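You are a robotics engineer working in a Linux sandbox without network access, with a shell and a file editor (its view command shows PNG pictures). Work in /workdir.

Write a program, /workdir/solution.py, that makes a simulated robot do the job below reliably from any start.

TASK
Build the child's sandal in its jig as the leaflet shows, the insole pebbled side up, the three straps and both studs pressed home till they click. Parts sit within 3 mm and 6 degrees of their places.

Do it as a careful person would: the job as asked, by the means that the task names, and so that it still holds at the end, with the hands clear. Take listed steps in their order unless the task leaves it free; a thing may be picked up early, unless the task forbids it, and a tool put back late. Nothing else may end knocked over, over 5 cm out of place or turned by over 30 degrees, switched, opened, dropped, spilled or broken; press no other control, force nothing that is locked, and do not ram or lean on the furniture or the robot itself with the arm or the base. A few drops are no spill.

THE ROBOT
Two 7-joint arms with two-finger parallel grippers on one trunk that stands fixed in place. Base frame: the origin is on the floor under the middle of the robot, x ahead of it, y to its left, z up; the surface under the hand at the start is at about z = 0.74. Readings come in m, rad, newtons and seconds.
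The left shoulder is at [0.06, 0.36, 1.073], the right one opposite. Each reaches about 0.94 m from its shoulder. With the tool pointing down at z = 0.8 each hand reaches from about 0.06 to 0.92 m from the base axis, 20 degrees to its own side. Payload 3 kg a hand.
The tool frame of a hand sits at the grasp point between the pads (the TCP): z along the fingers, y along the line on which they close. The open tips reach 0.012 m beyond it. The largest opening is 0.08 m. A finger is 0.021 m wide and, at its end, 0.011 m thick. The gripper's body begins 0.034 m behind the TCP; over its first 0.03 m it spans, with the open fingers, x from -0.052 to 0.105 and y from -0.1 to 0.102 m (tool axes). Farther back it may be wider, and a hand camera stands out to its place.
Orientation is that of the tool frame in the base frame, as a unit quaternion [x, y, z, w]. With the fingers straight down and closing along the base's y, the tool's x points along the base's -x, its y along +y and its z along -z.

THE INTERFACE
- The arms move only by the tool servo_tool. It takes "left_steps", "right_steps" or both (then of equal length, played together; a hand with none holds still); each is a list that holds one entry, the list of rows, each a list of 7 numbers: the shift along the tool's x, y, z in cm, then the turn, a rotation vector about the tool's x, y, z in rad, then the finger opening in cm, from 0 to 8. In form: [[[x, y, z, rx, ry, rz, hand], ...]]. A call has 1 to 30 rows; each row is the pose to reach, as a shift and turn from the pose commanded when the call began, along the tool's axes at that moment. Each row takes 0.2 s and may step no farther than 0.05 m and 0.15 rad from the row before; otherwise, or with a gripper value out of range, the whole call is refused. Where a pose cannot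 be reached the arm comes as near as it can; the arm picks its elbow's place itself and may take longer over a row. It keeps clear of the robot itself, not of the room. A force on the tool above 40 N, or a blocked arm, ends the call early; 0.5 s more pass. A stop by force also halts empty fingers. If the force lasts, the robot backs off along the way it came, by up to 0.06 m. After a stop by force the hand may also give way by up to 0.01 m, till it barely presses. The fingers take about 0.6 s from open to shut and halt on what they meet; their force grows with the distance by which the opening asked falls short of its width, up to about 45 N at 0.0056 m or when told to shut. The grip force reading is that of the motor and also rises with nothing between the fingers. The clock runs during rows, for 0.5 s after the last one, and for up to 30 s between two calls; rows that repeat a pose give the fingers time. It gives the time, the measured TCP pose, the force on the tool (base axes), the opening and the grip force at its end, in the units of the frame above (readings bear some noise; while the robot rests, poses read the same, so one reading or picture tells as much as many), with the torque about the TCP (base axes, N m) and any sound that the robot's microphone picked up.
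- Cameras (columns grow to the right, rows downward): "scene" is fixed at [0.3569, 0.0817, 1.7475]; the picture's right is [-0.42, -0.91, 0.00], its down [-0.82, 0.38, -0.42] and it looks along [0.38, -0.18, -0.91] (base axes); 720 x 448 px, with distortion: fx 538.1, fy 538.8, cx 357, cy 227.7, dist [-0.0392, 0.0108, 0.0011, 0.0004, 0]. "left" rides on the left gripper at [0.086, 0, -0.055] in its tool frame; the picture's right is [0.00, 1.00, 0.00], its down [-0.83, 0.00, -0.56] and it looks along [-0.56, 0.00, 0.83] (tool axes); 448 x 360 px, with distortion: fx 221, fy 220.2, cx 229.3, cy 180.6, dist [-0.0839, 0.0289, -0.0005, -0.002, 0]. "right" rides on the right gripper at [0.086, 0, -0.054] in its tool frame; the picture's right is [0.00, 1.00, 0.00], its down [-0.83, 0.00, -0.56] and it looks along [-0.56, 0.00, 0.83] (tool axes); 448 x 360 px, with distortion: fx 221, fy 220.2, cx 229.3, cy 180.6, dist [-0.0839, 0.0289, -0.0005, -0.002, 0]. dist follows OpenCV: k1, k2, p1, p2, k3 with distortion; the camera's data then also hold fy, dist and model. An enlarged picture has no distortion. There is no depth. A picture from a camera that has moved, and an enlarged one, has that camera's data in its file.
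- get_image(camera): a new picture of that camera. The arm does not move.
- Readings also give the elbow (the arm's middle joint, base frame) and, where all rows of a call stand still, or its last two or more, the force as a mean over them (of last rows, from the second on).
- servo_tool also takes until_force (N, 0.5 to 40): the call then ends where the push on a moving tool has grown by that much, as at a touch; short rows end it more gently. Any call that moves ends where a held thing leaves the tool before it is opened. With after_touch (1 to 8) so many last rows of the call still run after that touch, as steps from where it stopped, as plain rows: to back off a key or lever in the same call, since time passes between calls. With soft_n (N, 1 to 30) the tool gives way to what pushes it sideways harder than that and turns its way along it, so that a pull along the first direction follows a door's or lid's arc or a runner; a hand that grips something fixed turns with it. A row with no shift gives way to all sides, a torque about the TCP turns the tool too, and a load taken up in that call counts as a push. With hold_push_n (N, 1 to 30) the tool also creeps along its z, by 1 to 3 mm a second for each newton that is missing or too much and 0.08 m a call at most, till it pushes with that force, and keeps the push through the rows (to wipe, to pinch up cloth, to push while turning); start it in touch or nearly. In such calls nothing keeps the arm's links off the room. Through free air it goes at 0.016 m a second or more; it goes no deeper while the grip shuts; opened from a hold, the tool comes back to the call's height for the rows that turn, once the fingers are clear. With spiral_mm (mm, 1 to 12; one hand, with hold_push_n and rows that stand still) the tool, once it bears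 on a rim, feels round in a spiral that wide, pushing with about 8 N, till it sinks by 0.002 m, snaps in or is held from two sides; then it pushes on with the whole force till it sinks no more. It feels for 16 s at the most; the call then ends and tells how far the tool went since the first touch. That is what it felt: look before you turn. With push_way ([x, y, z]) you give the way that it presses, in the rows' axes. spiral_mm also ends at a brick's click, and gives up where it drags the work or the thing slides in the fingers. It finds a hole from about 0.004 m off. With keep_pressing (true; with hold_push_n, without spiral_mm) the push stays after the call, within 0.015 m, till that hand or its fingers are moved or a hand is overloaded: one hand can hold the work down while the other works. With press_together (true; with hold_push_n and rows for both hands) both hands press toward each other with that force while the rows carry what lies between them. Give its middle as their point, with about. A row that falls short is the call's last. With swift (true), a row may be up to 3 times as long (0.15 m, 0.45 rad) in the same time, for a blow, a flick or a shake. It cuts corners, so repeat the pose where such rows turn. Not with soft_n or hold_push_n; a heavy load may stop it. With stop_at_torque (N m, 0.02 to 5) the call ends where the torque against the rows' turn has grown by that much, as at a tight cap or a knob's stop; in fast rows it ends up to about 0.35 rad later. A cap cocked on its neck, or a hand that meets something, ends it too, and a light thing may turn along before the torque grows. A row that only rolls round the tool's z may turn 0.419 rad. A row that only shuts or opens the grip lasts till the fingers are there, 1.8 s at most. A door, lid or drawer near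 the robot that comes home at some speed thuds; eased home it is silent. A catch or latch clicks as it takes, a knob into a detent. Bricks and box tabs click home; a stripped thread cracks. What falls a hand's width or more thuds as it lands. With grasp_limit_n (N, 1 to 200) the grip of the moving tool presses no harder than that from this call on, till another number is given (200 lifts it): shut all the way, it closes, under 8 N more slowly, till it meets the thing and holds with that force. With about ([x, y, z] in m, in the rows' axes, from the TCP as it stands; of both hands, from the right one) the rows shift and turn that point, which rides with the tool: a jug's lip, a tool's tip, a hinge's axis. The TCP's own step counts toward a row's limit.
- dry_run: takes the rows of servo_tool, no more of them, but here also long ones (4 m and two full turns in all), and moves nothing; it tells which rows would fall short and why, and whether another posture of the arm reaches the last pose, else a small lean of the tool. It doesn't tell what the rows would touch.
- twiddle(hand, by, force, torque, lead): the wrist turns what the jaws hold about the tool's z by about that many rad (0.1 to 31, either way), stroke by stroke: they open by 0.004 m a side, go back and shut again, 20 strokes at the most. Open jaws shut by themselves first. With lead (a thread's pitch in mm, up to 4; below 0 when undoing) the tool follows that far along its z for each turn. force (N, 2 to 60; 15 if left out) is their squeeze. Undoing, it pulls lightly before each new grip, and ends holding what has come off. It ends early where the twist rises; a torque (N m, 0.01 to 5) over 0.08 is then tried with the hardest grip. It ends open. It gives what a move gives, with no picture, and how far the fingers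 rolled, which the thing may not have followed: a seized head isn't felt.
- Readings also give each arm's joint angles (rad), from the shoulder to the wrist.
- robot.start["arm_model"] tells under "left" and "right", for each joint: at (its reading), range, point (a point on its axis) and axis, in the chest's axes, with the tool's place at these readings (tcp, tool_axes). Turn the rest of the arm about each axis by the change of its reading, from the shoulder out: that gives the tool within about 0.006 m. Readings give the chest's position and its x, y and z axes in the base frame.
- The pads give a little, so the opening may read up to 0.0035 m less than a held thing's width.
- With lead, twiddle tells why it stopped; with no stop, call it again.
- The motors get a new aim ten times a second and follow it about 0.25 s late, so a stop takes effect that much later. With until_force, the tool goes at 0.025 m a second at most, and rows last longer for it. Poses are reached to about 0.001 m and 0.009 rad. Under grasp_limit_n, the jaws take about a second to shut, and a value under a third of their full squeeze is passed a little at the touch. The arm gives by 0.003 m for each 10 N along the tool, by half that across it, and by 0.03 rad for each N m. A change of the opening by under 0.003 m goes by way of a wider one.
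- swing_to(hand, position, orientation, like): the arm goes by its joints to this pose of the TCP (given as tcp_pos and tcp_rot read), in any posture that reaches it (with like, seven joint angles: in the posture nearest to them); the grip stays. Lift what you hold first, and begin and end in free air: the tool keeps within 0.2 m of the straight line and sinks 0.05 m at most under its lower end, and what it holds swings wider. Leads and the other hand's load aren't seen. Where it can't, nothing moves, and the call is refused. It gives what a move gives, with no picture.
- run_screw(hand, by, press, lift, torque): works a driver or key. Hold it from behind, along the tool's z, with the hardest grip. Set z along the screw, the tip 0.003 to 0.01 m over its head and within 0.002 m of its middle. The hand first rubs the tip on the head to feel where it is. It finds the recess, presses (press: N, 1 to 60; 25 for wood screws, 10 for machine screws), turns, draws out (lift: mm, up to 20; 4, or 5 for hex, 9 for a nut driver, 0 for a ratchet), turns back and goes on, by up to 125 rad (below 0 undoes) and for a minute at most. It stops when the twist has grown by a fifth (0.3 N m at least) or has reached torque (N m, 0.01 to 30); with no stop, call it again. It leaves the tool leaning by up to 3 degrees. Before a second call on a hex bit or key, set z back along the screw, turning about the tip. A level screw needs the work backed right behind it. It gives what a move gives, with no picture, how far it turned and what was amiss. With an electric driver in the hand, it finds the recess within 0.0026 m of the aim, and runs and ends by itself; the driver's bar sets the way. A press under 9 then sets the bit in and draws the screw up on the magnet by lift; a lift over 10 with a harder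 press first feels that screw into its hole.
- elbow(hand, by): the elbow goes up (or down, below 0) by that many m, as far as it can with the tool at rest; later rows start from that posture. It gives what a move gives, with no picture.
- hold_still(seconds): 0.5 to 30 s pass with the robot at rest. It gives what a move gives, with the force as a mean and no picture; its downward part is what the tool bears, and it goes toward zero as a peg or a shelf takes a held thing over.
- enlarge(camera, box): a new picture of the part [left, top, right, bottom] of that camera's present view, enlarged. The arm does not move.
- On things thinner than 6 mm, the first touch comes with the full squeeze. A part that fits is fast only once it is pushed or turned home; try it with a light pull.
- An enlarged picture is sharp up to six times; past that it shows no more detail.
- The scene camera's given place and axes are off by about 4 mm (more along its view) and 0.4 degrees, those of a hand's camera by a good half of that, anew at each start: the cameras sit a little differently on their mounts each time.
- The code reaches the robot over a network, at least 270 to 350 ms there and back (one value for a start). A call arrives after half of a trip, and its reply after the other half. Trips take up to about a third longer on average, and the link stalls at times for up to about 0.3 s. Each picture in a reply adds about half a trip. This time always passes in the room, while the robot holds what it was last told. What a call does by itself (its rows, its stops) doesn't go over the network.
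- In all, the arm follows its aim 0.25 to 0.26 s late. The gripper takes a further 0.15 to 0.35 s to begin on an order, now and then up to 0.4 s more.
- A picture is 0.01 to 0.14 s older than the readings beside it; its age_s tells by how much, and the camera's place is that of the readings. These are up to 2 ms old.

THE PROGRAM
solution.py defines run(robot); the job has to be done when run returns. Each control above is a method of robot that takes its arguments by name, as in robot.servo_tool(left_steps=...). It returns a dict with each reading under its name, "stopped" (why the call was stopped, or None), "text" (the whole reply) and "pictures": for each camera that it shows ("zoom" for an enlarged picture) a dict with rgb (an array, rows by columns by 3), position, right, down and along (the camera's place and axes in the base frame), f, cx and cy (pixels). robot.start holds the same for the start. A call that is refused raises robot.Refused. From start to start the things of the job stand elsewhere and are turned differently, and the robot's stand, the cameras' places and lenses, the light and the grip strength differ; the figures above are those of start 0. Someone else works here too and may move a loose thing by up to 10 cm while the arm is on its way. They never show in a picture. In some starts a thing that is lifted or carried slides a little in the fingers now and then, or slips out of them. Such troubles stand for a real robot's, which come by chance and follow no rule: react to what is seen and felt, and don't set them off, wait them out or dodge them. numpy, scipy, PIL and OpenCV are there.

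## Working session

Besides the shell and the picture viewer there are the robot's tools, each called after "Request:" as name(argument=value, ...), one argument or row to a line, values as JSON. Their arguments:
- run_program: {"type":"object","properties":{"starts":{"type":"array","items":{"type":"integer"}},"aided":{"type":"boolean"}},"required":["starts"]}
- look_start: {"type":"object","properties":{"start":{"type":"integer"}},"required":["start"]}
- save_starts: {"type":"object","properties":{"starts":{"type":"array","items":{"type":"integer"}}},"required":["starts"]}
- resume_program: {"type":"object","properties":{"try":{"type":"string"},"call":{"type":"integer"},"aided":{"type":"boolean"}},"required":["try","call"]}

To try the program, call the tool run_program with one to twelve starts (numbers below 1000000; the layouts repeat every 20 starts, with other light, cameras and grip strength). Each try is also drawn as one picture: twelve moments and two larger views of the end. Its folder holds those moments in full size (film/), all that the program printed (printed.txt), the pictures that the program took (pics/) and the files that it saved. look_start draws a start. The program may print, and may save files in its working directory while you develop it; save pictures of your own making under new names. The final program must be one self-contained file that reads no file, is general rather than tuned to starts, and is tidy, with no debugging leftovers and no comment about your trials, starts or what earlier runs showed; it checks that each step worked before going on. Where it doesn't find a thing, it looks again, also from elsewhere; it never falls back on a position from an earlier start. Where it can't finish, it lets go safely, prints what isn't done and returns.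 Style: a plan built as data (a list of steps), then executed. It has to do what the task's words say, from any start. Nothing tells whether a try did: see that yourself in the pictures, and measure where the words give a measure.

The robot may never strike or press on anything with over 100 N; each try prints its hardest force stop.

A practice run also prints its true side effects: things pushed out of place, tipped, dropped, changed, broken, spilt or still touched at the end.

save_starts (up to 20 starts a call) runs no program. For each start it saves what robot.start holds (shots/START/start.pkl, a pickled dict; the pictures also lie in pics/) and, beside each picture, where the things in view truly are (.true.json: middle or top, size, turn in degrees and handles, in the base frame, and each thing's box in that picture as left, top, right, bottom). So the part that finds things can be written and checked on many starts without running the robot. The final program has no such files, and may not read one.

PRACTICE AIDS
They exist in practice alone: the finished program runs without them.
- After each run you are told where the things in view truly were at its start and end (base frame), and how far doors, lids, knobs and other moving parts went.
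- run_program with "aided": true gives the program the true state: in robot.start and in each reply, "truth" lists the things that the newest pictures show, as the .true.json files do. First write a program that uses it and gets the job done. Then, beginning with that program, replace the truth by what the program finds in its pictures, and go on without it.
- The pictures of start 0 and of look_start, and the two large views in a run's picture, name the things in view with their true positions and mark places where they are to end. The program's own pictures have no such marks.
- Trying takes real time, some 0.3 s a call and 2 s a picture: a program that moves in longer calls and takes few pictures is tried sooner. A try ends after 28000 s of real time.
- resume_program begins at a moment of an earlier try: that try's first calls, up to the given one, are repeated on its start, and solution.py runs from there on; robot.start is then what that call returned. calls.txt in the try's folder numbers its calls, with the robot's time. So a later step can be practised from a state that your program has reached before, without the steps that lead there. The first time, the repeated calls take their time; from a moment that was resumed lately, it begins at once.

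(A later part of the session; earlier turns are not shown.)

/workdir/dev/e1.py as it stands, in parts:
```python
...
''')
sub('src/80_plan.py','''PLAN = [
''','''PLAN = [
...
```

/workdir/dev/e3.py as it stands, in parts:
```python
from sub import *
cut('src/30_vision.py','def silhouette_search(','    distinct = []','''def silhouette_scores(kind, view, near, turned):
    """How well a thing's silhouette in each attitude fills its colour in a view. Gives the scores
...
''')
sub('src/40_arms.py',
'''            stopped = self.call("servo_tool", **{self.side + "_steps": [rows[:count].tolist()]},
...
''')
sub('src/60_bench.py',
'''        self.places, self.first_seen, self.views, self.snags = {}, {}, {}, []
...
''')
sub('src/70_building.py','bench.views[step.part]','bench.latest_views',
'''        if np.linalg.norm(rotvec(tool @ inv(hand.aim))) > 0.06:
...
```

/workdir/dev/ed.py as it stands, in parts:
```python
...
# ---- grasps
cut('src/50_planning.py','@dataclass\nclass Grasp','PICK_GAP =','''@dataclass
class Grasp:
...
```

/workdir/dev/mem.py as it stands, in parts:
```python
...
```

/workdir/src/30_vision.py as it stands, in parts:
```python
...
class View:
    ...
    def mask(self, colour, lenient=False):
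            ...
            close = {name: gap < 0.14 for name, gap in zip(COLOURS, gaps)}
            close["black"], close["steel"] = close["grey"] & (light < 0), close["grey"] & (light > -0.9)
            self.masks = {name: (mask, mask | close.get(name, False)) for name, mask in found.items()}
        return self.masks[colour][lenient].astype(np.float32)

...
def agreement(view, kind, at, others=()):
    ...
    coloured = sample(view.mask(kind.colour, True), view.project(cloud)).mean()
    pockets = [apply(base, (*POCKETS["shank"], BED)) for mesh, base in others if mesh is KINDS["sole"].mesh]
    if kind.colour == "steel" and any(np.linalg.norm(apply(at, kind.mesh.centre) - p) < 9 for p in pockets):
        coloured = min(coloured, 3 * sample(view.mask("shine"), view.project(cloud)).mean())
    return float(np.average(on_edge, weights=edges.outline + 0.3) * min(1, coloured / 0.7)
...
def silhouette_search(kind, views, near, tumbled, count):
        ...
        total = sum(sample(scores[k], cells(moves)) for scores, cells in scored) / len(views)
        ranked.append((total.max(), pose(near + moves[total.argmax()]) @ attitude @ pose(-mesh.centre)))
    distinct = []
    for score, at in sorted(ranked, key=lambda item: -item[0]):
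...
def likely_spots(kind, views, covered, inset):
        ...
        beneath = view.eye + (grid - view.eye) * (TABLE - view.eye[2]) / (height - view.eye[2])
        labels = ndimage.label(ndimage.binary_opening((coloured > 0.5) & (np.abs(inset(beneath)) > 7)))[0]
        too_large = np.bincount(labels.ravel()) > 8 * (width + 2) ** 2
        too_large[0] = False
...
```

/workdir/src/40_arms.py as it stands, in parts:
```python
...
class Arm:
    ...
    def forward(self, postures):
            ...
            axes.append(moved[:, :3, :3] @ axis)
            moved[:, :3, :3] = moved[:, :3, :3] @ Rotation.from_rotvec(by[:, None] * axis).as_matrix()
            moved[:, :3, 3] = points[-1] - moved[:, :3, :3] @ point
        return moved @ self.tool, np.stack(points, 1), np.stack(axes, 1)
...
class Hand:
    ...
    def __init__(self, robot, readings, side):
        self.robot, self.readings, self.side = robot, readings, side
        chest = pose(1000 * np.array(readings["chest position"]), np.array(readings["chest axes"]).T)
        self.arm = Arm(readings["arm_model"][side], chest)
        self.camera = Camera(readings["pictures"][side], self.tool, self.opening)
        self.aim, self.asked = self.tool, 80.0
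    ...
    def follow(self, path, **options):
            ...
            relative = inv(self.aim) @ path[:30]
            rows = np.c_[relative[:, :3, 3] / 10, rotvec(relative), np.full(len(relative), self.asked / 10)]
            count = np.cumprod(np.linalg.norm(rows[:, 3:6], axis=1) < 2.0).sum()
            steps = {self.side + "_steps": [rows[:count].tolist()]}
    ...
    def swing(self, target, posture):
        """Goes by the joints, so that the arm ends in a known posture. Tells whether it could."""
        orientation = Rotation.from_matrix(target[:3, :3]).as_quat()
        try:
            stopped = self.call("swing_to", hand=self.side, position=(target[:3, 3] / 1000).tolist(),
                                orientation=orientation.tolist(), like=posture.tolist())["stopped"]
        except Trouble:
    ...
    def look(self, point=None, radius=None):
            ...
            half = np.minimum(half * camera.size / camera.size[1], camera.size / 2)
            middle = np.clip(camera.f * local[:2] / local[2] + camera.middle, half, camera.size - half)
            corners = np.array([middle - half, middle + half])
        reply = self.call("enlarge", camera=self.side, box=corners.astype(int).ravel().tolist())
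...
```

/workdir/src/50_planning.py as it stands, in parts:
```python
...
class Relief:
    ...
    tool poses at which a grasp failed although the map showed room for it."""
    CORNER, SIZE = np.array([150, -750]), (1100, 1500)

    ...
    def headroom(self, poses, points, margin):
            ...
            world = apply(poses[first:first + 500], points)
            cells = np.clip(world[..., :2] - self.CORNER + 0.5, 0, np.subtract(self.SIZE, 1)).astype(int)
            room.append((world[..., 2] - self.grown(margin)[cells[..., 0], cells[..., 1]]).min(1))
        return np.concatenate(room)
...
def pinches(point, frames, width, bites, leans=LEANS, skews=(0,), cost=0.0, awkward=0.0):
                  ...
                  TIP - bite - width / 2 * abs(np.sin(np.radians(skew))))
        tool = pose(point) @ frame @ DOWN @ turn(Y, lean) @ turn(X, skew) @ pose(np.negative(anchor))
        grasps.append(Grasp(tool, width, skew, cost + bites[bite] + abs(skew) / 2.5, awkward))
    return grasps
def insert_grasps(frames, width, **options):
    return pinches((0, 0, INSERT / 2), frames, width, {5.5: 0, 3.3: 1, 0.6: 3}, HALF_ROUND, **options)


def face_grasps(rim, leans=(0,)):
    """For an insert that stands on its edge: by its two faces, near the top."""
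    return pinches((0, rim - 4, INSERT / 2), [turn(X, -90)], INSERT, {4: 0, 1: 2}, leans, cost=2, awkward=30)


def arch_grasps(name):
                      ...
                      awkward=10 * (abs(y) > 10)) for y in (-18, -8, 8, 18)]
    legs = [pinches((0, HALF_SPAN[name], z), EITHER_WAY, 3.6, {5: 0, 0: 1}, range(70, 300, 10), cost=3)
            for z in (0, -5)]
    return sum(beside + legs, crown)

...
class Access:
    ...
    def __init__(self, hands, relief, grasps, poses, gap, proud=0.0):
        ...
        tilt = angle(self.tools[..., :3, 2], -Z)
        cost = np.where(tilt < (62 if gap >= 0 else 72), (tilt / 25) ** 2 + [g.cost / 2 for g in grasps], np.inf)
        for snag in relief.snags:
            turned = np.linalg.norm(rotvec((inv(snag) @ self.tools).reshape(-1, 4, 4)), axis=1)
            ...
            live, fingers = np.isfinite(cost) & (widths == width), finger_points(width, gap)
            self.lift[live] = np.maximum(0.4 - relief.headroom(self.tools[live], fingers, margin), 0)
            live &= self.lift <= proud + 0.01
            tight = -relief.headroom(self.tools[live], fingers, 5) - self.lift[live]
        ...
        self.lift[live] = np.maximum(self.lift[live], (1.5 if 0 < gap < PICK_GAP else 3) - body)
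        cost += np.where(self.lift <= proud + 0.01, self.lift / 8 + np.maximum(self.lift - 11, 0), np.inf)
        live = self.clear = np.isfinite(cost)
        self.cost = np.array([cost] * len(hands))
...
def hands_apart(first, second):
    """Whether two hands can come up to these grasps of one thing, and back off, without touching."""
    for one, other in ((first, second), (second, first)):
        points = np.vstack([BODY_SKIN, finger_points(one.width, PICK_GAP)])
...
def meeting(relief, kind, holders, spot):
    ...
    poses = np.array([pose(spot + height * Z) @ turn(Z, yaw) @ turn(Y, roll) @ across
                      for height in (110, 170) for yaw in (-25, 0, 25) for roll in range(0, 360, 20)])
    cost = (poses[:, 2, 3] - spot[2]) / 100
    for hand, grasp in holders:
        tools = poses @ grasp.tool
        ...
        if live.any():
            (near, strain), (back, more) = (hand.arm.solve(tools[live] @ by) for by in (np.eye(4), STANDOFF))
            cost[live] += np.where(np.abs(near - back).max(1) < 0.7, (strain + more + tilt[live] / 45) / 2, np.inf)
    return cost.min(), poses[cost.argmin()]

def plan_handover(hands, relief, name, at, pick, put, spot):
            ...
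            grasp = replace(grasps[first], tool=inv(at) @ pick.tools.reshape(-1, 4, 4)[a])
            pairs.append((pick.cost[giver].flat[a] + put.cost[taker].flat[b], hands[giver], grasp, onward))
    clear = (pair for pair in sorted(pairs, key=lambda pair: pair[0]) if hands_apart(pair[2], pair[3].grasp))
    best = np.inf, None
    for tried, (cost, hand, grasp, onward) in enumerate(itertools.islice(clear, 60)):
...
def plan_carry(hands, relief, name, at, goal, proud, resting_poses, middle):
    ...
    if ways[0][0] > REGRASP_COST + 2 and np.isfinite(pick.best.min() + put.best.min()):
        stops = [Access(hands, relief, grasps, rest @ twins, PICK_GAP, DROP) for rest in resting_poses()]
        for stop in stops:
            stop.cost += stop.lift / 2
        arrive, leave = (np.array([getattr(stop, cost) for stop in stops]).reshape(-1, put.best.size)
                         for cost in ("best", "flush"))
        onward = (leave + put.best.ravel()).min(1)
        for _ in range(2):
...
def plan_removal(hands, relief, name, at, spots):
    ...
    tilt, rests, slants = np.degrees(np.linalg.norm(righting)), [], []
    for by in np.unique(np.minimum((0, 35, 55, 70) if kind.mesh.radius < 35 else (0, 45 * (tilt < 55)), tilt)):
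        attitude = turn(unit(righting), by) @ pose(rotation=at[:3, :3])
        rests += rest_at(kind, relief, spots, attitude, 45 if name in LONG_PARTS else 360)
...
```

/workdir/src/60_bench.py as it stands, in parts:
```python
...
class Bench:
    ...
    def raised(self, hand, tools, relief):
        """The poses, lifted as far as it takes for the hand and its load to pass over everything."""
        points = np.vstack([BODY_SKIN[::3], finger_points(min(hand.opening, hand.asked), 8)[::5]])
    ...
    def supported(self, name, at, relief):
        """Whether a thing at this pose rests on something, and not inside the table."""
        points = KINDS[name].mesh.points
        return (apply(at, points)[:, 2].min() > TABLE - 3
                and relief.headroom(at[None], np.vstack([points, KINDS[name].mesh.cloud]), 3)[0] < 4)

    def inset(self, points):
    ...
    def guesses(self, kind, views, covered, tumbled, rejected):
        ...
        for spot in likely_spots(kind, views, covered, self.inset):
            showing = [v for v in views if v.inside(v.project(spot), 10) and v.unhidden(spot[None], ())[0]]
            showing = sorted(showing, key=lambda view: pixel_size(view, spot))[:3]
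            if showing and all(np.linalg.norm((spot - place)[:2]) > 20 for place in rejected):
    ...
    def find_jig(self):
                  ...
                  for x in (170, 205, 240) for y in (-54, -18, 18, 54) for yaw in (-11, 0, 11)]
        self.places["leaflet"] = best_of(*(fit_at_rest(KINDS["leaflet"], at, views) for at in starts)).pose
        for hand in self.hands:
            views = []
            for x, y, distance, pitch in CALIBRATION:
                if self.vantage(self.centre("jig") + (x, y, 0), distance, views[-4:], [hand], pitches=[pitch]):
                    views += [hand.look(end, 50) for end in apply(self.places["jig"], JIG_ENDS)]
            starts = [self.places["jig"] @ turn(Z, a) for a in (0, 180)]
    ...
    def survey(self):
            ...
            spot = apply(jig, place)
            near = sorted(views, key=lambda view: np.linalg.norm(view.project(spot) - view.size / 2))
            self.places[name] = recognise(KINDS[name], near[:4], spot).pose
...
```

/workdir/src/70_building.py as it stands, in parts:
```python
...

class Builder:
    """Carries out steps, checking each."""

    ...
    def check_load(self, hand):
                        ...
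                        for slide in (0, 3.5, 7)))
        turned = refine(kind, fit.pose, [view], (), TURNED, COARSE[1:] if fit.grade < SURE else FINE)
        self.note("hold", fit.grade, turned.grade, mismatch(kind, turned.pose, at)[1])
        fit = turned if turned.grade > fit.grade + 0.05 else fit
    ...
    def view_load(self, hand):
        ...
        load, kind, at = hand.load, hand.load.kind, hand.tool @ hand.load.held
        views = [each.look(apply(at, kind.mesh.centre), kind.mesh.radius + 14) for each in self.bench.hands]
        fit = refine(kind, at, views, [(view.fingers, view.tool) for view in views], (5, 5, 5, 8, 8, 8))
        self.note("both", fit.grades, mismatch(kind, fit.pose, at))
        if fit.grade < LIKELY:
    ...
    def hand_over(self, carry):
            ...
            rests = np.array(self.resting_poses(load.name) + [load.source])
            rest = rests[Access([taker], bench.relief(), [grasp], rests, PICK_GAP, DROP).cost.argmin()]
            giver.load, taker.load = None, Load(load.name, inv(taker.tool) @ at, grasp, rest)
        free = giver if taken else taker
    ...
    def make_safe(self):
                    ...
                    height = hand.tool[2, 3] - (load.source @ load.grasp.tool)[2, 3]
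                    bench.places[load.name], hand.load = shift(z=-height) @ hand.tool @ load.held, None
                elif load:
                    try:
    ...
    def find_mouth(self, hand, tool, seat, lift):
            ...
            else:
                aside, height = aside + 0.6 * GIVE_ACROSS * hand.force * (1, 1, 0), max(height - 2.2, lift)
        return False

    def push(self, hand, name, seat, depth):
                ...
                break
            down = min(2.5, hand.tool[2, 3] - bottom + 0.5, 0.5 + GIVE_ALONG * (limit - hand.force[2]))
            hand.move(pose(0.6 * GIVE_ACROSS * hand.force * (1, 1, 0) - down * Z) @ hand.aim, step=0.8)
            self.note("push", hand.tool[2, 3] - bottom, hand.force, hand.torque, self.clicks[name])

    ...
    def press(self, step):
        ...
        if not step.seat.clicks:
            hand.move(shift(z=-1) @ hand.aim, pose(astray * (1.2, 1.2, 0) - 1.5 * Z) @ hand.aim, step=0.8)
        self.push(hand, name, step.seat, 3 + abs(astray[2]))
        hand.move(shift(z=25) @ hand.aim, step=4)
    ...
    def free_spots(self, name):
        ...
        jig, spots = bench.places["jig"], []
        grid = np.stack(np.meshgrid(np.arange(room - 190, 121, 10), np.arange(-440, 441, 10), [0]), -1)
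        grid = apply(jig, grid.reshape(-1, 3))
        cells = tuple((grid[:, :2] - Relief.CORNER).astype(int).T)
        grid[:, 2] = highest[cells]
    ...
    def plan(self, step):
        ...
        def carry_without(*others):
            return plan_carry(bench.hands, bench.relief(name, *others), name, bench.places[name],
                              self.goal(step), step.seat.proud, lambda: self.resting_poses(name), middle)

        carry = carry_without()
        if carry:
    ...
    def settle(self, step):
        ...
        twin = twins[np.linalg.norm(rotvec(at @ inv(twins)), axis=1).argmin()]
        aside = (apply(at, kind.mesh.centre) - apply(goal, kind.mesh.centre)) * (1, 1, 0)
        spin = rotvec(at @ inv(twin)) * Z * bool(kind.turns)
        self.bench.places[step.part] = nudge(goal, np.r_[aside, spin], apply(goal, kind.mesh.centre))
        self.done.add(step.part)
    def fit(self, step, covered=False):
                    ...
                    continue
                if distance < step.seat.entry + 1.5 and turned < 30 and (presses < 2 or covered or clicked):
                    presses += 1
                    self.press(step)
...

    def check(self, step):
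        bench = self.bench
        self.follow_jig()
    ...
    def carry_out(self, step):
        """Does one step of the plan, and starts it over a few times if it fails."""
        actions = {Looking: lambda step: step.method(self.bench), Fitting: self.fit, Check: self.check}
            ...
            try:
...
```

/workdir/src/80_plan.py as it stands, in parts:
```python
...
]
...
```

```bash
cd /workdir/dev; cp -r ../src src_bak_029; cat > e5.py <<'EOF'
from sub import *
sub('src/30_vision.py',
'''            close["black"], close["steel"] = close["grey"] & (light < 0), close["grey"] & (light > -0.9)
            self.masks = {name: (mask, mask | close.get(name, False)) for name, mask in found.items()}
''','''            close["black"] = close["grey"] & (light < 0)
            close["steel"] = close["grey"] & (light > -0.9)
            self.masks = {name: (mask, mask | close.get(name, False))
                          for name, mask in found.items()}
''',
'''    pockets = [apply(base, (*POCKETS["shank"], BED)) for mesh, base in others if mesh is KINDS["sole"].mesh]
    if kind.colour == "steel" and any(np.linalg.norm(apply(at, kind.mesh.centre) - p) < 9 for p in pockets):
''','''    to_pocket = [apply(base, (*POCKETS["shank"], BED)) - apply(at, kind.mesh.centre)
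                 for mesh, base in others if mesh is KINDS["sole"].mesh]
    if kind.colour == "steel" and any(np.linalg.norm(way) < 9 for way in to_pocket):
''',
'''        ranked.append((total.max(), pose(near + moves[total.argmax()]) @ attitude @ pose(-mesh.centre)))
''','''        at = pose(near + moves[total.argmax()]) @ attitude @ pose(-mesh.centre)
        ranked.append((total.max(), at))
''',
'''        labels = ndimage.label(ndimage.binary_opening((coloured > 0.5) & (np.abs(inset(beneath)) > 7)))[0]
''','''        patches = ndimage.binary_opening((coloured > 0.5) & (np.abs(inset(beneath)) > 7))
        labels = ndimage.label(patches)[0]
''')
sub('src/40_arms.py',
'''            moved[:, :3, :3] = moved[:, :3, :3] @ Rotation.from_rotvec(by[:, None] * axis).as_matrix()
''','''            rotation = Rotation.from_rotvec(by[:, None] * axis).as_matrix()
            moved[:, :3, :3] = moved[:, :3, :3] @ rotation
''',
'''        chest = pose(1000 * np.array(readings["chest position"]), np.array(readings["chest axes"]).T)
''','''        chest = pose(1000 * np.array(readings["chest position"]),
                     np.array(readings["chest axes"]).T)
''',
'''            rows = np.c_[relative[:, :3, 3] / 10, rotvec(relative), np.full(len(relative), self.asked / 10)]
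''','''            openings = np.full(len(relative), self.asked)
            rows = np.c_[relative[:, :3, 3] / 10, rotvec(relative), openings / 10]
''',
'''        orientation = Rotation.from_matrix(target[:3, :3]).as_quat()
        try:
            stopped = self.call("swing_to", hand=self.side, position=(target[:3, 3] / 1000).tolist(),
''','''        position, orientation = target[:3, 3] / 1000, Rotation.from_matrix(target[:3, :3]).as_quat()
        try:
            stopped = self.call("swing_to", hand=self.side, position=position.tolist(),
''',
'''            middle = np.clip(camera.f * local[:2] / local[2] + camera.middle, half, camera.size - half)
''','''            middle = camera.f * local[:2] / local[2] + camera.middle
            middle = np.clip(middle, half, camera.size - half)
''')
sub('src/50_planning.py',
'''            cells = np.clip(world[..., :2] - self.CORNER + 0.5, 0, np.subtract(self.SIZE, 1)).astype(int)
''','''            cells = np.clip(world[..., :2] - self.CORNER + 0.5, 0, self.SIZE - 1).astype(int)
''',
'''np.array([150, -750]), (1100, 1500)''','''np.array([150, -750]), np.array([1100, 1500])''',
'''        tool = pose(point) @ frame @ DOWN @ turn(Y, lean) @ turn(X, skew) @ pose(np.negative(anchor))
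''','''        tool = pose(point) @ frame @ DOWN @ turn(Y, lean) @ turn(X, skew) @ inv(pose(anchor))
''',
'''    return pinches((0, 0, INSERT / 2), frames, width, {5.5: 0, 3.3: 1, 0.6: 3}, HALF_ROUND, **options)
''','''    bites = {5.5: 0, 3.3: 1, 0.6: 3}
    return pinches((0, 0, INSERT / 2), frames, width, bites, HALF_ROUND, **options)
''',
'''[turn(X, -90)], INSERT, {4: 0, 1: 2}, leans, cost=2, awkward=30)
''','''[turn(X, -90)], INSERT, {4: 0, 1: 2}, leans,
                   cost=2, awkward=30)
''',
'''EITHER_WAY, 3.6, {5: 0, 0: 1}, range(70, 300, 10), cost=3)
            for z in (0, -5)]
''','''EITHER_WAY, 3.6, {5: 0, 0: 1}, range(70, 300, 10),
                    cost=3) for z in (0, -5)]
''',
'''        cost = np.where(tilt < (62 if gap >= 0 else 72), (tilt / 25) ** 2 + [g.cost / 2 for g in grasps], np.inf)
''','''        cost = (tilt / 25) ** 2 + [g.cost / 2 for g in grasps]
        cost[tilt >= (62 if gap >= 0 else 72)] = np.inf
''',
'''            self.lift[live] = np.maximum(0.4 - relief.headroom(self.tools[live], fingers, margin), 0)
''','''            room = relief.headroom(self.tools[live], fingers, margin)
            self.lift[live] = np.maximum(0.4 - room, 0)
''',
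'''        cost += np.where(self.lift <= proud + 0.01, self.lift / 8 + np.maximum(self.lift - 11, 0), np.inf)
''','''        cost += self.lift / 8 + np.maximum(self.lift - 11, 0)
        cost[self.lift > proud + 0.01] = np.inf
''',
'''    """Whether two hands can come up to these grasps of one thing, and back off, without touching."""
''','''    """Whether two hands can come up to these grasps of one thing, and back off, and not touch."""
''',
'''                      for height in (110, 170) for yaw in (-25, 0, 25) for roll in range(0, 360, 20)])
''','''                      for height in (110, 170) for yaw in (-25, 0, 25)
                      for roll in range(0, 360, 20)])
''',
'''            (near, strain), (back, more) = (hand.arm.solve(tools[live] @ by) for by in (np.eye(4), STANDOFF))
            cost[live] += np.where(np.abs(near - back).max(1) < 0.7, (strain + more + tilt[live] / 45) / 2, np.inf)
''','''            near, strain = hand.arm.solve(tools[live])
            back, more = hand.arm.solve(tools[live] @ STANDOFF)
            smooth = np.abs(near - back).max(1) < 0.7
            cost[live] += np.where(smooth, (strain + more + tilt[live] / 45) / 2, np.inf)
''',
'''            pairs.append((pick.cost[giver].flat[a] + put.cost[taker].flat[b], hands[giver], grasp, onward))
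    clear = (pair for pair in sorted(pairs, key=lambda pair: pair[0]) if hands_apart(pair[2], pair[3].grasp))
''','''            cost = pick.cost[giver].flat[a] + put.cost[taker].flat[b]
            pairs.append((cost, hands[giver], grasp, onward))
    pairs.sort(key=lambda pair: pair[0])
    clear = (pair for pair in pairs if hands_apart(pair[2], pair[3].grasp))
''',
'''        stops = [Access(hands, relief, grasps, rest @ twins, PICK_GAP, DROP) for rest in resting_poses()]
''','''        stops = [Access(hands, relief, grasps, rest @ twins, PICK_GAP, DROP)
                 for rest in resting_poses()]
''',
'''        arrive, leave = (np.array([getattr(stop, cost) for stop in stops]).reshape(-1, put.best.size)
                         for cost in ("best", "flush"))
''','''        arrive = np.reshape([stop.best for stop in stops], (-1, put.best.size))
        leave = np.reshape([stop.flush for stop in stops], (-1, put.best.size))
''',
'''    for by in np.unique(np.minimum((0, 35, 55, 70) if kind.mesh.radius < 35 else (0, 45 * (tilt < 55)), tilt)):
''','''    corrections = (0, 35, 55, 70) if kind.mesh.radius < 35 else (0, 45 * (tilt < 55))
    for by in np.unique(np.minimum(corrections, tilt)):
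''')
sub('src/60_bench.py',
'''"""The poses, lifted as far as it takes for the hand and its load to pass over everything."""''',
'''"""The poses, lifted so far that the hand and its load pass over everything."""''',
'''        points = KINDS[name].mesh.points
        return (apply(at, points)[:, 2].min() > TABLE - 3
                and relief.headroom(at[None], np.vstack([points, KINDS[name].mesh.cloud]), 3)[0] < 4)
''','''        mesh = KINDS[name].mesh
        return (apply(at, mesh.points)[:, 2].min() > TABLE - 3
                and relief.headroom(at[None], np.vstack([mesh.points, mesh.cloud]), 3)[0] < 4)
''',
'''            showing = [v for v in views if v.inside(v.project(spot), 10) and v.unhidden(spot[None], ())[0]]
''','''            showing = [view for view in views
                       if view.inside(view.project(spot), 10) and view.unhidden(spot[None], ())[0]]
''',
'''        self.places["leaflet"] = best_of(*(fit_at_rest(KINDS["leaflet"], at, views) for at in starts)).pose
''','''        fits = [fit_at_rest(KINDS["leaflet"], at, views) for at in starts]
        self.places["leaflet"] = best_of(*fits).pose
''',
'''                if self.vantage(self.centre("jig") + (x, y, 0), distance, views[-4:], [hand], pitches=[pitch]):
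''','''                point = self.centre("jig") + (x, y, 0)
                if self.vantage(point, distance, views[-4:], [hand], pitches=[pitch]):
''',
'''sorted(views, key=lambda view: np.linalg.norm(view.project(spot) - view.size / 2))''','''sorted(views, key=lambda v: np.linalg.norm(v.project(spot) - v.size / 2))''')
sub('src/70_building.py',
'''        turned = refine(kind, fit.pose, [view], (), TURNED, COARSE[1:] if fit.grade < SURE else FINE)
''','''        reaches = COARSE[1:] if fit.grade < SURE else FINE
        turned = refine(kind, fit.pose, [view], (), TURNED, reaches)
''',
'''        views = [each.look(apply(at, kind.mesh.centre), kind.mesh.radius + 14) for each in self.bench.hands]
        fit = refine(kind, at, views, [(view.fingers, view.tool) for view in views], (5, 5, 5, 8, 8, 8))
''','''        centre = apply(at, kind.mesh.centre)
        views = [each.look(centre, kind.mesh.radius + 14) for each in self.bench.hands]
        fingers = [(view.fingers, view.tool) for view in views]
        fit = refine(kind, at, views, fingers, (5, 5, 5, 8, 8, 8))
''',
'''            rest = rests[Access([taker], bench.relief(), [grasp], rests, PICK_GAP, DROP).cost.argmin()]
''','''            access = Access([taker], bench.relief(), [grasp], rests, PICK_GAP, DROP)
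            rest = rests[access.cost.argmin()]
''',
'''                    bench.places[load.name], hand.load = shift(z=-height) @ hand.tool @ load.held, None
''','''                    bench.places[load.name] = shift(z=-height) @ hand.tool @ load.held
                    hand.load = None
''',
'''                aside, height = aside + 0.6 * GIVE_ACROSS * hand.force * (1, 1, 0), max(height - 2.2, lift)
''','''                aside, height = aside + giving_way(hand), max(height - 2.2, lift)
''',
'''            down = min(2.5, hand.tool[2, 3] - bottom + 0.5, 0.5 + GIVE_ALONG * (limit - hand.force[2]))
            hand.move(pose(0.6 * GIVE_ACROSS * hand.force * (1, 1, 0) - down * Z) @ hand.aim, step=0.8)
''','''            down = 0.5 + min(2, hand.tool[2, 3] - bottom, GIVE_ALONG * (limit - hand.force[2]))
            hand.move(pose(giving_way(hand) - down * Z) @ hand.aim, step=0.8)
''',
'''class Builder:
''','''def giving_way(hand):
    """A level shift that takes most of the sideways force off a hand."""
    return 0.6 * GIVE_ACROSS * hand.force * (1, 1, 0)


class Builder:
''',
'''            hand.move(shift(z=-1) @ hand.aim, pose(astray * (1.2, 1.2, 0) - 1.5 * Z) @ hand.aim, step=0.8)
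''','''            over = pose(astray * (1.2, 1.2, 0) - 1.5 * Z)
            hand.move(shift(z=-1) @ hand.aim, over @ hand.aim, step=0.8)
''',
'''        grid = np.stack(np.meshgrid(np.arange(room - 190, 121, 10), np.arange(-440, 441, 10), [0]), -1)
        grid = apply(jig, grid.reshape(-1, 3))
''','''        grid = np.meshgrid(np.arange(room - BENCH_FRONT, 121, 10), np.arange(-440, 441, 10), [0])
        grid = apply(jig, np.stack(grid, -1).reshape(-1, 3))
''',
'''                              self.goal(step), step.seat.proud, lambda: self.resting_poses(name), middle)
''','''                              self.goal(step), step.seat.proud, lambda: self.resting_poses(name),
                              middle)
''',
'''        aside = (apply(at, kind.mesh.centre) - apply(goal, kind.mesh.centre)) * (1, 1, 0)
''','''        centre = apply(goal, kind.mesh.centre)
        aside = (apply(at, kind.mesh.centre) - centre) * (1, 1, 0)
''',
'''nudge(goal, np.r_[aside, spin], apply(goal, kind.mesh.centre))''','''nudge(goal, np.r_[aside, spin], centre)''',
'''                if distance < step.seat.entry + 1.5 and turned < 30 and (presses < 2 or covered or clicked):
''','''                nearly_in = distance < step.seat.entry + 1.5 and turned < 30
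                if nearly_in and (presses < 2 or covered or clicked):
''',
'''        actions = {Looking: lambda step: step.method(self.bench), Fitting: self.fit, Check: self.check}
''','''        actions = {Looking: self.look, Fitting: self.fit, Check: self.check}
''',
'''    def check(self, step):
''','''    def look(self, step):
        step.method(self.bench)

    def check(self, step):
''')
sub('src/80_plan.py','''"heel strap", "pink stud", "yellow stud")),''','''"heel strap",
           "pink stud", "yellow stud")),''')
EOF
PYTHONPATH=. python3 e5.py; cd ..; ./mk.sh final; awk 'length>100' solution.py; cd dev; export OMP_NUM_THREADS=1 OPENBLAS_NUM_THREADS=1; python3 -c "import load"; (timeout 500 python3 mem.py 028_start48 > /tmp/a.txt 2>&1 &); timeout 500 python3 mem.py 028_start44 | tail -3; sleep 15; tail -3 /tmp/a.txt
cat > unused.py <<'EOF'
import ast,re,collections
s=open('/workdir/solution.py').read();t=ast.parse(s)
words=collections.Counter(re.findall(r'[A-Za-z_]\w*',s))
for n in ast.walk(t):
    names=[]
    if isinstance(n,(ast.FunctionDef,ast.ClassDef)): names=[n.name]
    if isinstance(n,ast.Name) and isinstance(n.ctx,ast.Store): names=[n.id]
    if isinstance(n,ast.Attribute) and isinstance(n.ctx,ast.Store): names=[n.attr]
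    if isinstance(n,ast.alias): names=[n.asname or n.name]
    for x in names:
        if words[x]<2 and x not in('run','_'): print('unused',x)
for f in ast.walk(t):
    if isinstance(f,ast.FunctionDef):
        st={n.id for n in ast.walk(f) if isinstance(n,ast.Name) and isinstance(n.ctx,ast.Store)}|{a.arg for a in f.args.args}
        ld={n.id for n in ast.walk(f) if isinstance(n,ast.Name) and isinstance(n.ctx,ast.Load)}
        if st-ld-{'_','self'}: print(f.name,st-ld-{'_'})
EOF
python3 unused.py
```

```text
pink stud 424 238 280
yellow stud 458 238 299
Check 466 238 299
shank 149 245 258
ring 178 250 272
diverged at 196: servo_tool vs swing_to 196 249 283
```

Request:
run_program(
  starts=[52,53,54,55,56,57,58,59,61,71],
)

```text
start 52: the program ran to its end; ended at 831 s after 461 calls; force stops 0; side effects: none; picture: runs/029_start52/film.png
truly, at the start (base frame, m): sandal jig middle [0.615, -0.035, 0.751], turned -90.0 degrees; sandal sole middle [0.654, 0.123, 0.769], turned -92.0 degrees; heel ring middle [0.506, -0.342, 0.76], turned -90.0 degrees; heel core middle [0.496, -0.282, 0.76], turned -90.0 degrees; shank middle [0.586, -0.342, 0.76], turned -90.0 degrees; ball cushion middle [0.663, -0.338, 0.76], turned -90.0 degrees; sandal insole middle [0.657, 0.248, 0.762], turned -92.0 degrees; toe strap middle [0.651, -0.225, 0.774], turned -66.0 degrees; instep strap middle [0.733, -0.419, 0.774], turned -176.0 degrees; heel strap middle [0.502, -0.426, 0.752], turned 112.0 degrees; pink stud middle [0.58, -0.216, 0.754], turned 101.0 degrees; yellow stud middle [0.767, -0.323, 0.752], turned -175.0 degrees; sole board middle [0.655, 0.184, 0.749], turned -92.0 degrees; strap board middle [0.611, -0.252, 0.766], turned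 -90.0 degrees; yellow duster middle [0.601, -0.624, 0.754]; sandal leaflet middle [0.924, -0.037, 0.873], turned -95.0 degrees
truly, at the end (base frame, m): sandal jig middle [0.615, -0.035, 0.751], turned -90.0 degrees; sandal sole middle [0.615, -0.035, 0.763], turned -90.0 degrees; sandal insole middle [0.615, -0.034, 0.772], turned -89.0 degrees; toe strap middle [0.669, -0.034, 0.788], turned -89.0 degrees; instep strap middle [0.629, -0.032, 0.796], turned -89.0 degrees; heel strap middle [0.536, -0.034, 0.791], turned -90.0 degrees; pink stud middle [0.669, -0.034, 0.814], turned -84.0 degrees; yellow stud middle [0.629, -0.032, 0.83], turned 170.0 degrees; yellow-banded insole pair middle [0.494, 0.57, 0.749], turned -177.0 degrees; green-banded insole pair middle [0.588, 0.57, 0.749], turned 178.0 degrees; yellow duster middle [0.601, -0.624, 0.754]; orange-banded insole pair middle [0.682, 0.57, 0.749], turned -178.0 degrees
truly, parts that move: sample box right inner wall turns from 90 (shut) to 0 (open) degrees: 0 at the start, 0 to 0 on the way, 0 at the end
The sandal is built.

start 53: the program ran to its end; ended at 1210 s after 622 calls; force stops 0; side effects: none; picture: runs/029_start53/film.png
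truly, at the start (base frame, m): sandal jig middle [0.615, 0.065, 0.751], turned -90.0 degrees; sandal sole middle [0.681, 0.236, 0.77], turned -87.0 degrees; heel ring middle [0.51, -0.245, 0.76], turned -90.0 degrees; heel core middle [0.5, -0.185, 0.76], turned -90.0 degrees; shank middle [0.59, -0.245, 0.76], turned -90.0 degrees; ball cushion middle [0.667, -0.24, 0.76], turned -90.0 degrees; sandal insole middle [0.628, 0.349, 0.762], turned -92.0 degrees; toe strap middle [0.879, -0.256, 0.766], turned 4.0 degrees; instep strap middle [0.74, -0.185, 0.779], turned 148.0 degrees; heel strap middle [0.658, -0.335, 0.752], turned 83.0 degrees; pink stud middle [0.598, -0.186, 0.754], turned -130.0 degrees; yellow stud middle [0.656, -0.174, 0.754], turned -21.0 degrees; sole board middle [0.626, 0.285, 0.749], turned -92.0 degrees; strap board middle [0.615, -0.155, 0.766], turned -90.0 degrees
truly, at the end (base frame, m): sandal jig middle [0.615, 0.065, 0.751], turned -90.0 degrees; sandal sole middle [0.614, 0.065, 0.763], turned -90.0 degrees; sandal insole middle [0.614, 0.065, 0.772], turned -90.0 degrees; toe strap middle [0.668, 0.065, 0.788], turned 90.0 degrees; instep strap middle [0.628, 0.068, 0.796], turned 90.0 degrees; heel strap middle [0.535, 0.066, 0.791], turned -89.0 degrees; pink stud middle [0.668, 0.065, 0.814], turned 84.0 degrees; yellow stud middle [0.628, 0.068, 0.83], turned 46.0 degrees; yellow-banded insole pair middle [0.494, 0.67, 0.749], turned -177.0 degrees; yellow duster middle [0.601, -0.524, 0.754]; green-banded insole pair middle [0.588, 0.67, 0.749], turned 178.0 degrees; orange-banded insole pair middle [0.682, 0.67, 0.749], turned -178.0 degrees; sole board middle [0.626, 0.285, 0.749], turned -92.0 degrees
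ring: the fingers met something by the ring; looking again.
ring: the fingers met something by the ring; looking again.
Starting the step over, because the ring would not go in.
The sandal is built.

start 54: the program ran to its end; ended at 971 s after 510 calls; force stops 0; side effects: none; picture: runs/029_start54/film.png
truly, at the start (base frame, m): sandal jig middle [0.615, 0.015, 0.751], turned -90.0 degrees; sandal sole middle [0.552, 0.171, 0.766], turned 103.0 degrees; heel ring middle [0.51, -0.295, 0.76], turned -90.0 degrees; heel core middle [0.5, -0.235, 0.76], turned -90.0 degrees; shank middle [0.59, -0.295, 0.76], turned -90.0 degrees; ball cushion middle [0.667, -0.29, 0.76], turned -90.0 degrees; sandal insole middle [0.629, 0.3, 0.762], turned -86.0 degrees; toe strap middle [0.591, -0.087, 0.774], turned 9.0 degrees; instep strap middle [0.793, -0.36, 0.774], turned 154.0 degrees; heel strap middle [0.489, -0.103, 0.757], turned 148.0 degrees; pink stud middle [0.613, -0.21, 0.754], turned 157.0 degrees; yellow stud middle [0.552, -0.355, 0.746], turned -69.0 degrees; strap board middle [0.615, -0.205, 0.766], turned -90.0 degrees; sole board middle [0.634, 0.236, 0.749], turned -86.0 degrees; sandal leaflet middle [0.938, -0.014, 0.873], turned -99.0 degrees
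truly, at the end (base frame, m): sandal jig middle [0.615, 0.015, 0.751], turned -90.0 degrees; sandal sole middle [0.614, 0.014, 0.763], turned -91.0 degrees; sandal insole middle [0.614, 0.014, 0.772], turned -90.0 degrees; toe strap middle [0.668, 0.014, 0.788], turned -90.0 degrees; instep strap middle [0.628, 0.017, 0.796], turned 89.0 degrees; heel strap middle [0.535, 0.016, 0.791], turned -90.0 degrees; pink stud middle [0.668, 0.014, 0.814], turned 39.0 degrees; yellow stud middle [0.628, 0.017, 0.83], turned 13.0 degrees; yellow-banded insole pair middle [0.494, 0.62, 0.749], turned -177.0 degrees; yellow duster middle [0.601, -0.574, 0.754]; green-banded insole pair middle [0.588, 0.62, 0.749], turned 178.0 degrees; orange-banded insole pair middle [0.682, 0.62, 0.749], turned -178.0 degrees; sample label middle [0.783, 0.605, 0.815], turned -90.0 degrees
pink stud: the right hand was stopped (stopped (right hand): the held thing left the tool; the commanded pose is now the measured one); looking again.
The sandal is built.

start 55: the program ran to its end; ended at 841 s after 453 calls; force stops 0; side effects: none; picture: runs/029_start55/film.png
truly, at the start (base frame, m): sandal jig middle [0.665, 0.015, 0.751], turned -90.0 degrees; sandal sole middle [0.645, 0.182, 0.769], turned -86.0 degrees; heel ring middle [0.574, -0.287, 0.76], turned -91.0 degrees; heel core middle [0.565, -0.227, 0.76], turned -91.0 degrees; shank middle [0.654, -0.288, 0.76], turned -91.0 degrees; ball cushion middle [0.731, -0.284, 0.76], turned -91.0 degrees; sandal insole middle [0.635, 0.307, 0.762], turned -86.0 degrees; toe strap middle [0.852, -0.223, 0.77], turned -177.0 degrees; instep strap middle [0.596, -0.378, 0.774], turned 140.0 degrees; heel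 strap middle [0.874, -0.293, 0.752], turned -119.0 degrees; pink stud middle [0.714, -0.223, 0.754], turned 35.0 degrees; yellow stud middle [0.641, -0.138, 0.754], turned 84.0 degrees; sole board middle [0.64, 0.243, 0.749], turned -86.0 degrees; strap board middle [0.68, -0.198, 0.766], turned -91.0 degrees; yellow duster middle [0.651, -0.574, 0.754]; sandal leaflet middle [0.954, 0.039, 0.873], turned -90.0 degrees
truly, at the end (base frame, m): sandal jig middle [0.664, 0.015, 0.751], turned -90.0 degrees; sandal sole middle [0.664, 0.015, 0.763], turned -90.0 degrees; sandal insole middle [0.663, 0.015, 0.772], turned -89.0 degrees; toe strap middle [0.718, 0.016, 0.788], turned -90.0 degrees; instep strap middle [0.678, 0.018, 0.796], turned 91.0 degrees; heel strap middle [0.585, 0.016, 0.791], turned -90.0 degrees; pink stud middle [0.718, 0.016, 0.814], turned 93.0 degrees; yellow stud middle [0.678, 0.018, 0.83], turned 135.0 degrees; yellow-banded insole pair middle [0.544, 0.62, 0.749], turned -177.0 degrees; yellow duster middle [0.651, -0.574, 0.754]; green-banded insole pair middle [0.638, 0.62, 0.749], turned 178.0 degrees; orange-banded insole pair middle [0.732, 0.62, 0.749], turned -178.0 degrees; sample box right inner wall middle [0.639, 0.803, 0.741], turned to 0.0 degrees (shut 90.0, open 0.0)
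truly, parts that move: sample box right inner wall turns from 90 (shut) to 0 (open) degrees: 0 at the start, 0 to 0 on the way, 0 at the end
The sandal is built.

start 56: the program ran to its end; ended at 1015 s after 536 calls; force stops 0; side effects: none; picture: runs/029_start56/film.png
truly, at the start (base frame, m): sandal jig middle [0.715, 0.065, 0.751], turned -90.0 degrees; sandal sole middle [0.721, 0.234, 0.769], turned -88.0 degrees; heel ring middle [0.61, -0.245, 0.76], turned -90.0 degrees; heel core middle [0.6, -0.185, 0.76], turned -90.0 degrees; shank middle [0.69, -0.245, 0.76], turned -90.0 degrees; ball cushion middle [0.767, -0.24, 0.76], turned -90.0 degrees; sandal insole middle [0.715, 0.359, 0.762], turned -88.0 degrees; toe strap middle [0.587, -0.101, 0.774], turned 119.0 degrees; instep strap middle [0.742, -0.054, 0.782], turned -150.0 degrees; heel strap middle [0.67, -0.187, 0.76], turned -72.0 degrees; pink stud middle [0.9, -0.226, 0.746], turned 134.0 degrees; yellow stud middle [0.86, -0.302, 0.746], turned -137.0 degrees; sole board middle [0.718, 0.295, 0.749], turned -88.0 degrees; strap board middle [0.715, -0.155, 0.766], turned -90.0 degrees; yellow-banded insole pair middle [0.594, 0.67, 0.749], turned -177.0 degrees; green-banded insole pair middle [0.688, 0.67, 0.749], turned 178.0 degrees
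truly, at the end (base frame, m): sandal jig middle [0.715, 0.065, 0.751], turned -90.0 degrees; sandal sole middle [0.715, 0.065, 0.763], turned -90.0 degrees; sandal insole middle [0.714, 0.065, 0.772], turned -90.0 degrees; toe strap middle [0.769, 0.065, 0.788], turned 90.0 degrees; instep strap middle [0.729, 0.068, 0.796], turned -90.0 degrees; heel strap middle [0.636, 0.066, 0.791], turned -90.0 degrees; pink stud middle [0.769, 0.065, 0.814], turned 125.0 degrees; yellow stud middle [0.729, 0.068, 0.83], turned -107.0 degrees; yellow-banded insole pair middle [0.594, 0.67, 0.749], turned -177.0 degrees; yellow duster middle [0.701, -0.524, 0.754]; green-banded insole pair middle [0.688, 0.67, 0.749], turned 178.0 degrees
sole: the left hand was stopped (stopped (left hand): the held thing left the tool; the commanded pose is now the measured one); looking again.
The sandal is built.

start 57: the program ran to its end; ended at 845 s after 471 calls; force stops 0; side effects: none; picture: runs/029_start57/film.png
truly, at the start (base frame, m): sandal jig middle [0.715, 0.015, 0.751], turned -90.0 degrees; sandal sole middle [0.739, 0.177, 0.769], turned -86.0 degrees; heel ring middle [0.604, -0.295, 0.76], turned -89.0 degrees; heel core middle [0.593, -0.235, 0.76], turned -89.0 degrees; shank middle [0.684, -0.293, 0.76], turned -89.0 degrees; ball cushion middle [0.761, -0.287, 0.76], turned -89.0 degrees; sandal insole middle [0.73, 0.302, 0.762], turned -86.0 degrees; toe strap middle [0.93, -0.244, 0.766], turned 29.0 degrees; instep strap middle [0.73, -0.093, 0.782], turned 11.0 degrees; heel strap middle [0.627, -0.155, 0.779], turned -89.0 degrees; pink stud middle [0.778, -0.137, 0.754], turned -77.0 degrees; yellow stud middle [0.88,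 -0.339, 0.746], turned 2.0 degrees; strap board middle [0.707, -0.203, 0.766], turned -89.0 degrees; sole board middle [0.735, 0.238, 0.749], turned -86.0 degrees
truly, at the end (base frame, m): sandal jig middle [0.715, 0.015, 0.751], turned -90.0 degrees; sandal sole middle [0.714, 0.014, 0.763], turned -90.0 degrees; sandal insole middle [0.714, 0.014, 0.772], turned -90.0 degrees; toe strap middle [0.768, 0.014, 0.788], turned 90.0 degrees; instep strap middle [0.728, 0.016, 0.796], turned 90.0 degrees; heel strap middle [0.635, 0.015, 0.791], turned -90.0 degrees; pink stud middle [0.768, 0.014, 0.814], turned 129.0 degrees; yellow stud middle [0.728, 0.016, 0.83], turned 20.0 degrees; yellow-banded insole pair middle [0.594, 0.619, 0.749], turned -177.0 degrees; green-banded insole pair middle [0.688, 0.62, 0.749], turned 178.0 degrees; yellow duster middle [0.7, -0.574, 0.754]
pink stud: the fingers did not close on the pink stud; looking again.
The sandal is built.

start 58: the program ran to its end; ended at 898 s after 508 calls; force stops 0; side effects: none; picture: runs/029_start58/film.png
truly, at the start (base frame, m): sandal jig middle [0.765, -0.035, 0.751], turned -90.0 degrees; sandal sole middle [0.75, 0.117, 0.769], turned -90.0 degrees; heel ring middle [0.658, -0.34, 0.76], turned -93.0 degrees; heel core middle [0.651, -0.279, 0.76], turned -93.0 degrees; shank middle [0.738, -0.343, 0.76], turned -93.0 degrees; ball cushion middle [0.815, -0.342, 0.76], turned -93.0 degrees; sandal insole middle [0.751, 0.243, 0.762], turned -90.0 degrees; toe strap middle [0.865, -0.193, 0.774], turned -98.0 degrees; instep strap middle [0.78, -0.241, 0.782], turned 161.0 degrees; heel strap middle [0.768, -0.153, 0.763], turned 92.0 degrees; pink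 stud middle [0.85, -0.42, 0.746], turned -114.0 degrees; yellow stud middle [0.748, -0.391, 0.746], turned 143.0 degrees; sole board middle [0.75, 0.178, 0.749], turned -90.0 degrees; strap board middle [0.767, -0.255, 0.766], turned -93.0 degrees; yellow-banded insole pair middle [0.644, 0.57, 0.749], turned -177.0 degrees
truly, at the end (base frame, m): sandal jig middle [0.765, -0.035, 0.751], turned -90.0 degrees; sandal sole middle [0.766, -0.036, 0.763], turned -90.0 degrees; sandal insole middle [0.765, -0.035, 0.772], turned -90.0 degrees; toe strap middle [0.82, -0.036, 0.788], turned -90.0 degrees; instep strap middle [0.78, -0.033, 0.796], turned -90.0 degrees; heel strap middle [0.687, -0.035, 0.791], turned -90.0 degrees; pink stud middle [0.82, -0.036, 0.814], turned -30.0 degrees; yellow stud middle [0.78, -0.033, 0.83], turned -108.0 degrees; yellow-banded insole pair middle [0.644, 0.57, 0.749], turned -177.0 degrees; green-banded insole pair middle [0.738, 0.57, 0.749], turned 178.0 degrees
The sandal is built.

start 59: the program ran to its end; ended at 1165 s after 587 calls; force stops 0; side effects: none; picture: runs/029_start59/film.png
truly, at the start (base frame, m): sandal jig middle [0.665, 0.015, 0.751], turned -90.0 degrees; sandal sole middle [0.657, 0.171, 0.769], turned 106.0 degrees; heel ring middle [0.56, -0.295, 0.76], turned -90.0 degrees; heel core middle [0.55, -0.235, 0.76], turned -90.0 degrees; shank middle [0.64, -0.295, 0.76], turned -90.0 degrees; ball cushion middle [0.717, -0.29, 0.76], turned -90.0 degrees; sandal insole middle [0.687, 0.301, 0.762], turned -90.0 degrees; toe strap middle [0.781, -0.186, 0.774], turned 56.0 degrees; instep strap middle [0.672, -0.371, 0.774], turned -100.0 degrees; heel strap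 middle [0.54, -0.12, 0.771], turned 41.0 degrees; pink stud middle [0.508, -0.206, 0.751], turned 90.0 degrees; yellow stud middle [0.759, -0.067, 0.751], turned -20.0 degrees; sole board middle [0.688, 0.237, 0.749], turned -90.0 degrees; strap board middle [0.665, -0.205, 0.766], turned -90.0 degrees
truly, at the end (base frame, m): sandal jig middle [0.665, 0.015, 0.751], turned -90.0 degrees; sandal sole middle [0.664, 0.014, 0.763], turned -90.0 degrees; sandal insole middle [0.664, 0.014, 0.772], turned -90.0 degrees; toe strap middle [0.718, 0.014, 0.788], turned 90.0 degrees; instep strap middle [0.678, 0.017, 0.796], turned -90.0 degrees; heel strap middle [0.585, 0.016, 0.791], turned -90.0 degrees; pink stud middle [0.718, 0.014, 0.814], turned -73.0 degrees; yellow stud middle [0.678, 0.017, 0.83], turned -112.0 degrees; yellow-banded insole pair middle [0.544, 0.62, 0.749], turned -177.0 degrees; green-banded insole pair middle [0.638, 0.62, 0.749], turned 178.0 degrees; yellow duster middle [0.651, -0.574, 0.754]; orange-banded insole pair middle [0.732, 0.62, 0.749], turned -178.0 degrees; sample box right inner wall middle [0.639, 0.803, 0.741], turned to 0.0 degrees (shut 90.0, open 0.0)
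truly, parts that move: sample box right inner wall turns from 90 (shut) to 0 (open) degrees: 0 at the start, 0 to 0 on the way, 0 at the end
sole: the left hand was stopped (stopped (left hand): the held thing left the tool; the commanded pose is now the measured one); looking again.
The sandal is built.

start 61: the program ran to its end; ended at 789 s after 435 calls; force stops 0; side effects: none; picture: runs/029_start61/film.png
truly, at the start (base frame, m): sandal jig middle [0.665, -0.035, 0.751], turned -90.0 degrees; sandal sole middle [0.654, 0.162, 0.769], turned 83.0 degrees; heel ring middle [0.56, -0.345, 0.76], turned -90.0 degrees; heel core middle [0.55, -0.285, 0.76], turned -90.0 degrees; shank middle [0.64, -0.345, 0.76], turned -90.0 degrees; ball cushion middle [0.717, -0.34, 0.76], turned -90.0 degrees; sandal insole middle [0.69, 0.261, 0.762], turned -96.0 degrees; toe strap middle [0.64, -0.271, 0.774], turned -8.0 degrees; instep strap middle [0.626, -0.166, 0.782], turned 51.0 degrees; heel strap middle [0.642, -0.434, 0.752], turned 4.0 degrees; pink stud middle [0.525, -0.181, 0.754], turned -95.0 degrees; yellow stud middle [0.882, -0.323, 0.746], turned 118.0 degrees; sole board middle [0.683, 0.197, 0.749], turned -96.0 degrees; strap board middle [0.665, -0.255, 0.766], turned -90.0 degrees; yellow duster middle [0.651, -0.624, 0.754]
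truly, at the end (base frame, m): sandal jig middle [0.665, -0.035, 0.751], turned -90.0 degrees; sandal sole middle [0.664, -0.036, 0.763], turned -90.0 degrees; sandal insole middle [0.665, -0.036, 0.772], turned -90.0 degrees; toe strap middle [0.718, -0.037, 0.788], turned -90.0 degrees; instep strap middle [0.678, -0.034, 0.796], turned 90.0 degrees; heel strap middle [0.585, -0.035, 0.791], turned -90.0 degrees; pink stud middle [0.718, -0.037, 0.814], turned 111.0 degrees; yellow stud middle [0.678, -0.034, 0.83], turned -170.0 degrees; yellow-banded insole pair middle [0.544, 0.57, 0.749], turned -177.0 degrees; green-banded insole pair middle [0.638, 0.57, 0.749], turned 178.0 degrees; yellow duster middle [0.651, -0.624, 0.754]; orange-banded insole pair middle [0.732, 0.57, 0.749], turned -178.0 degrees
truly, parts that move: sample box right inner wall turns from 90 (shut) to 0 (open) degrees: 0 at the start, 0 to 0 on the way, 0 at the end
The sandal is built.

start 71: the program ran to its end; ended at 876 s after 449 calls; force stops 1, the hardest at 40 N; side effects: none; picture: runs/029_start71/film.png
truly, at the start (base frame, m): sandal jig middle [0.715, 0.065, 0.751], turned -90.0 degrees; sandal sole middle [0.686, 0.224, 0.769], turned 90.0 degrees; heel ring middle [0.61, -0.245, 0.76], turned -90.0 degrees; heel core middle [0.6, -0.185, 0.76], turned -90.0 degrees; shank middle [0.69, -0.245, 0.76], turned -90.0 degrees; ball cushion middle [0.767, -0.24, 0.76], turned -90.0 degrees; sandal insole middle [0.732, 0.35, 0.762], turned -93.0 degrees; toe strap middle [0.86, -0.339, 0.766], turned -31.0 degrees; instep strap middle [0.71, -0.141, 0.782], turned -68.0 degrees; heel strap middle [0.637, -0.065, 0.763], turned 146.0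 degrees; pink stud middle [0.804, -0.05, 0.754], turned 136.0 degrees; yellow stud middle [0.725, -0.31, 0.746], turned 111.0 degrees; sole board middle [0.729, 0.285, 0.749], turned -93.0 degrees; strap board middle [0.715, -0.155, 0.766], turned -90.0 degrees
truly, at the end (base frame, m): sandal jig middle [0.715, 0.065, 0.751], turned -90.0 degrees; sandal sole middle [0.714, 0.065, 0.763], turned -90.0 degrees; sandal insole middle [0.714, 0.065, 0.772], turned -90.0 degrees; toe strap middle [0.768, 0.065, 0.788], turned 91.0 degrees; instep strap middle [0.728, 0.067, 0.796], turned -90.0 degrees; heel strap middle [0.635, 0.065, 0.791], turned -89.0 degrees; pink stud middle [0.768, 0.065, 0.814], turned -159.0 degrees; yellow stud middle [0.728, 0.067, 0.83], turned 23.0 degrees; yellow-banded insole pair middle [0.594, 0.67, 0.749], turned -177.0 degrees; yellow duster middle [0.701, -0.524, 0.754]; green-banded insole pair middle [0.688, 0.67, 0.749], turned 178.0 degrees
The sandal is built.
```

```bash
cd /workdir; cp solution.py dev/final_029.py; ls runs/029_start53 runs/029_start53/film; ls runs/029_start53/pics | head -8; ls runs/029_start53/pics | wc -l; cat runs/029_start53/pics/$(ls runs/029_start53/pics | grep json | sed -n 20p); echo; grep -v -E "s (servo_tool|swing_to|enlarge|hold_still)$" runs/029_start53/calls.txt | head -40; echo; grep -v -E "s (servo_tool|swing_to|enlarge|hold_still)$" runs/029_start71/calls.txt | head -30
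```

```text
runs/029_start53:
calls.txt
film
film.png
pics
printed.txt
solution.py

runs/029_start53/film:
00_0s.png
01_44s.png
02_83s.png
03_159s.png
04_221s.png
05_306s.png
06_391s.png
07_541s.png
08_747s.png
09_926s.png
10_1083s.png
11_1210s.png
000_left.json
000_left.png
000_right.json
000_right.png
000_scene.json
000_scene.png
002_zoom.json
002_zoom.png
356
{"position": [0.6739, 0.1175, 0.9633], "right": [0.8669, 0.4984, -0.0001], "down": [0.4972, -0.8649, -0.0686], "along": [-0.0343, 0.0594, -0.9976], "f": 577.4, "cx": 632.9, "cy": 222.0, "age_s": 0.039}
```

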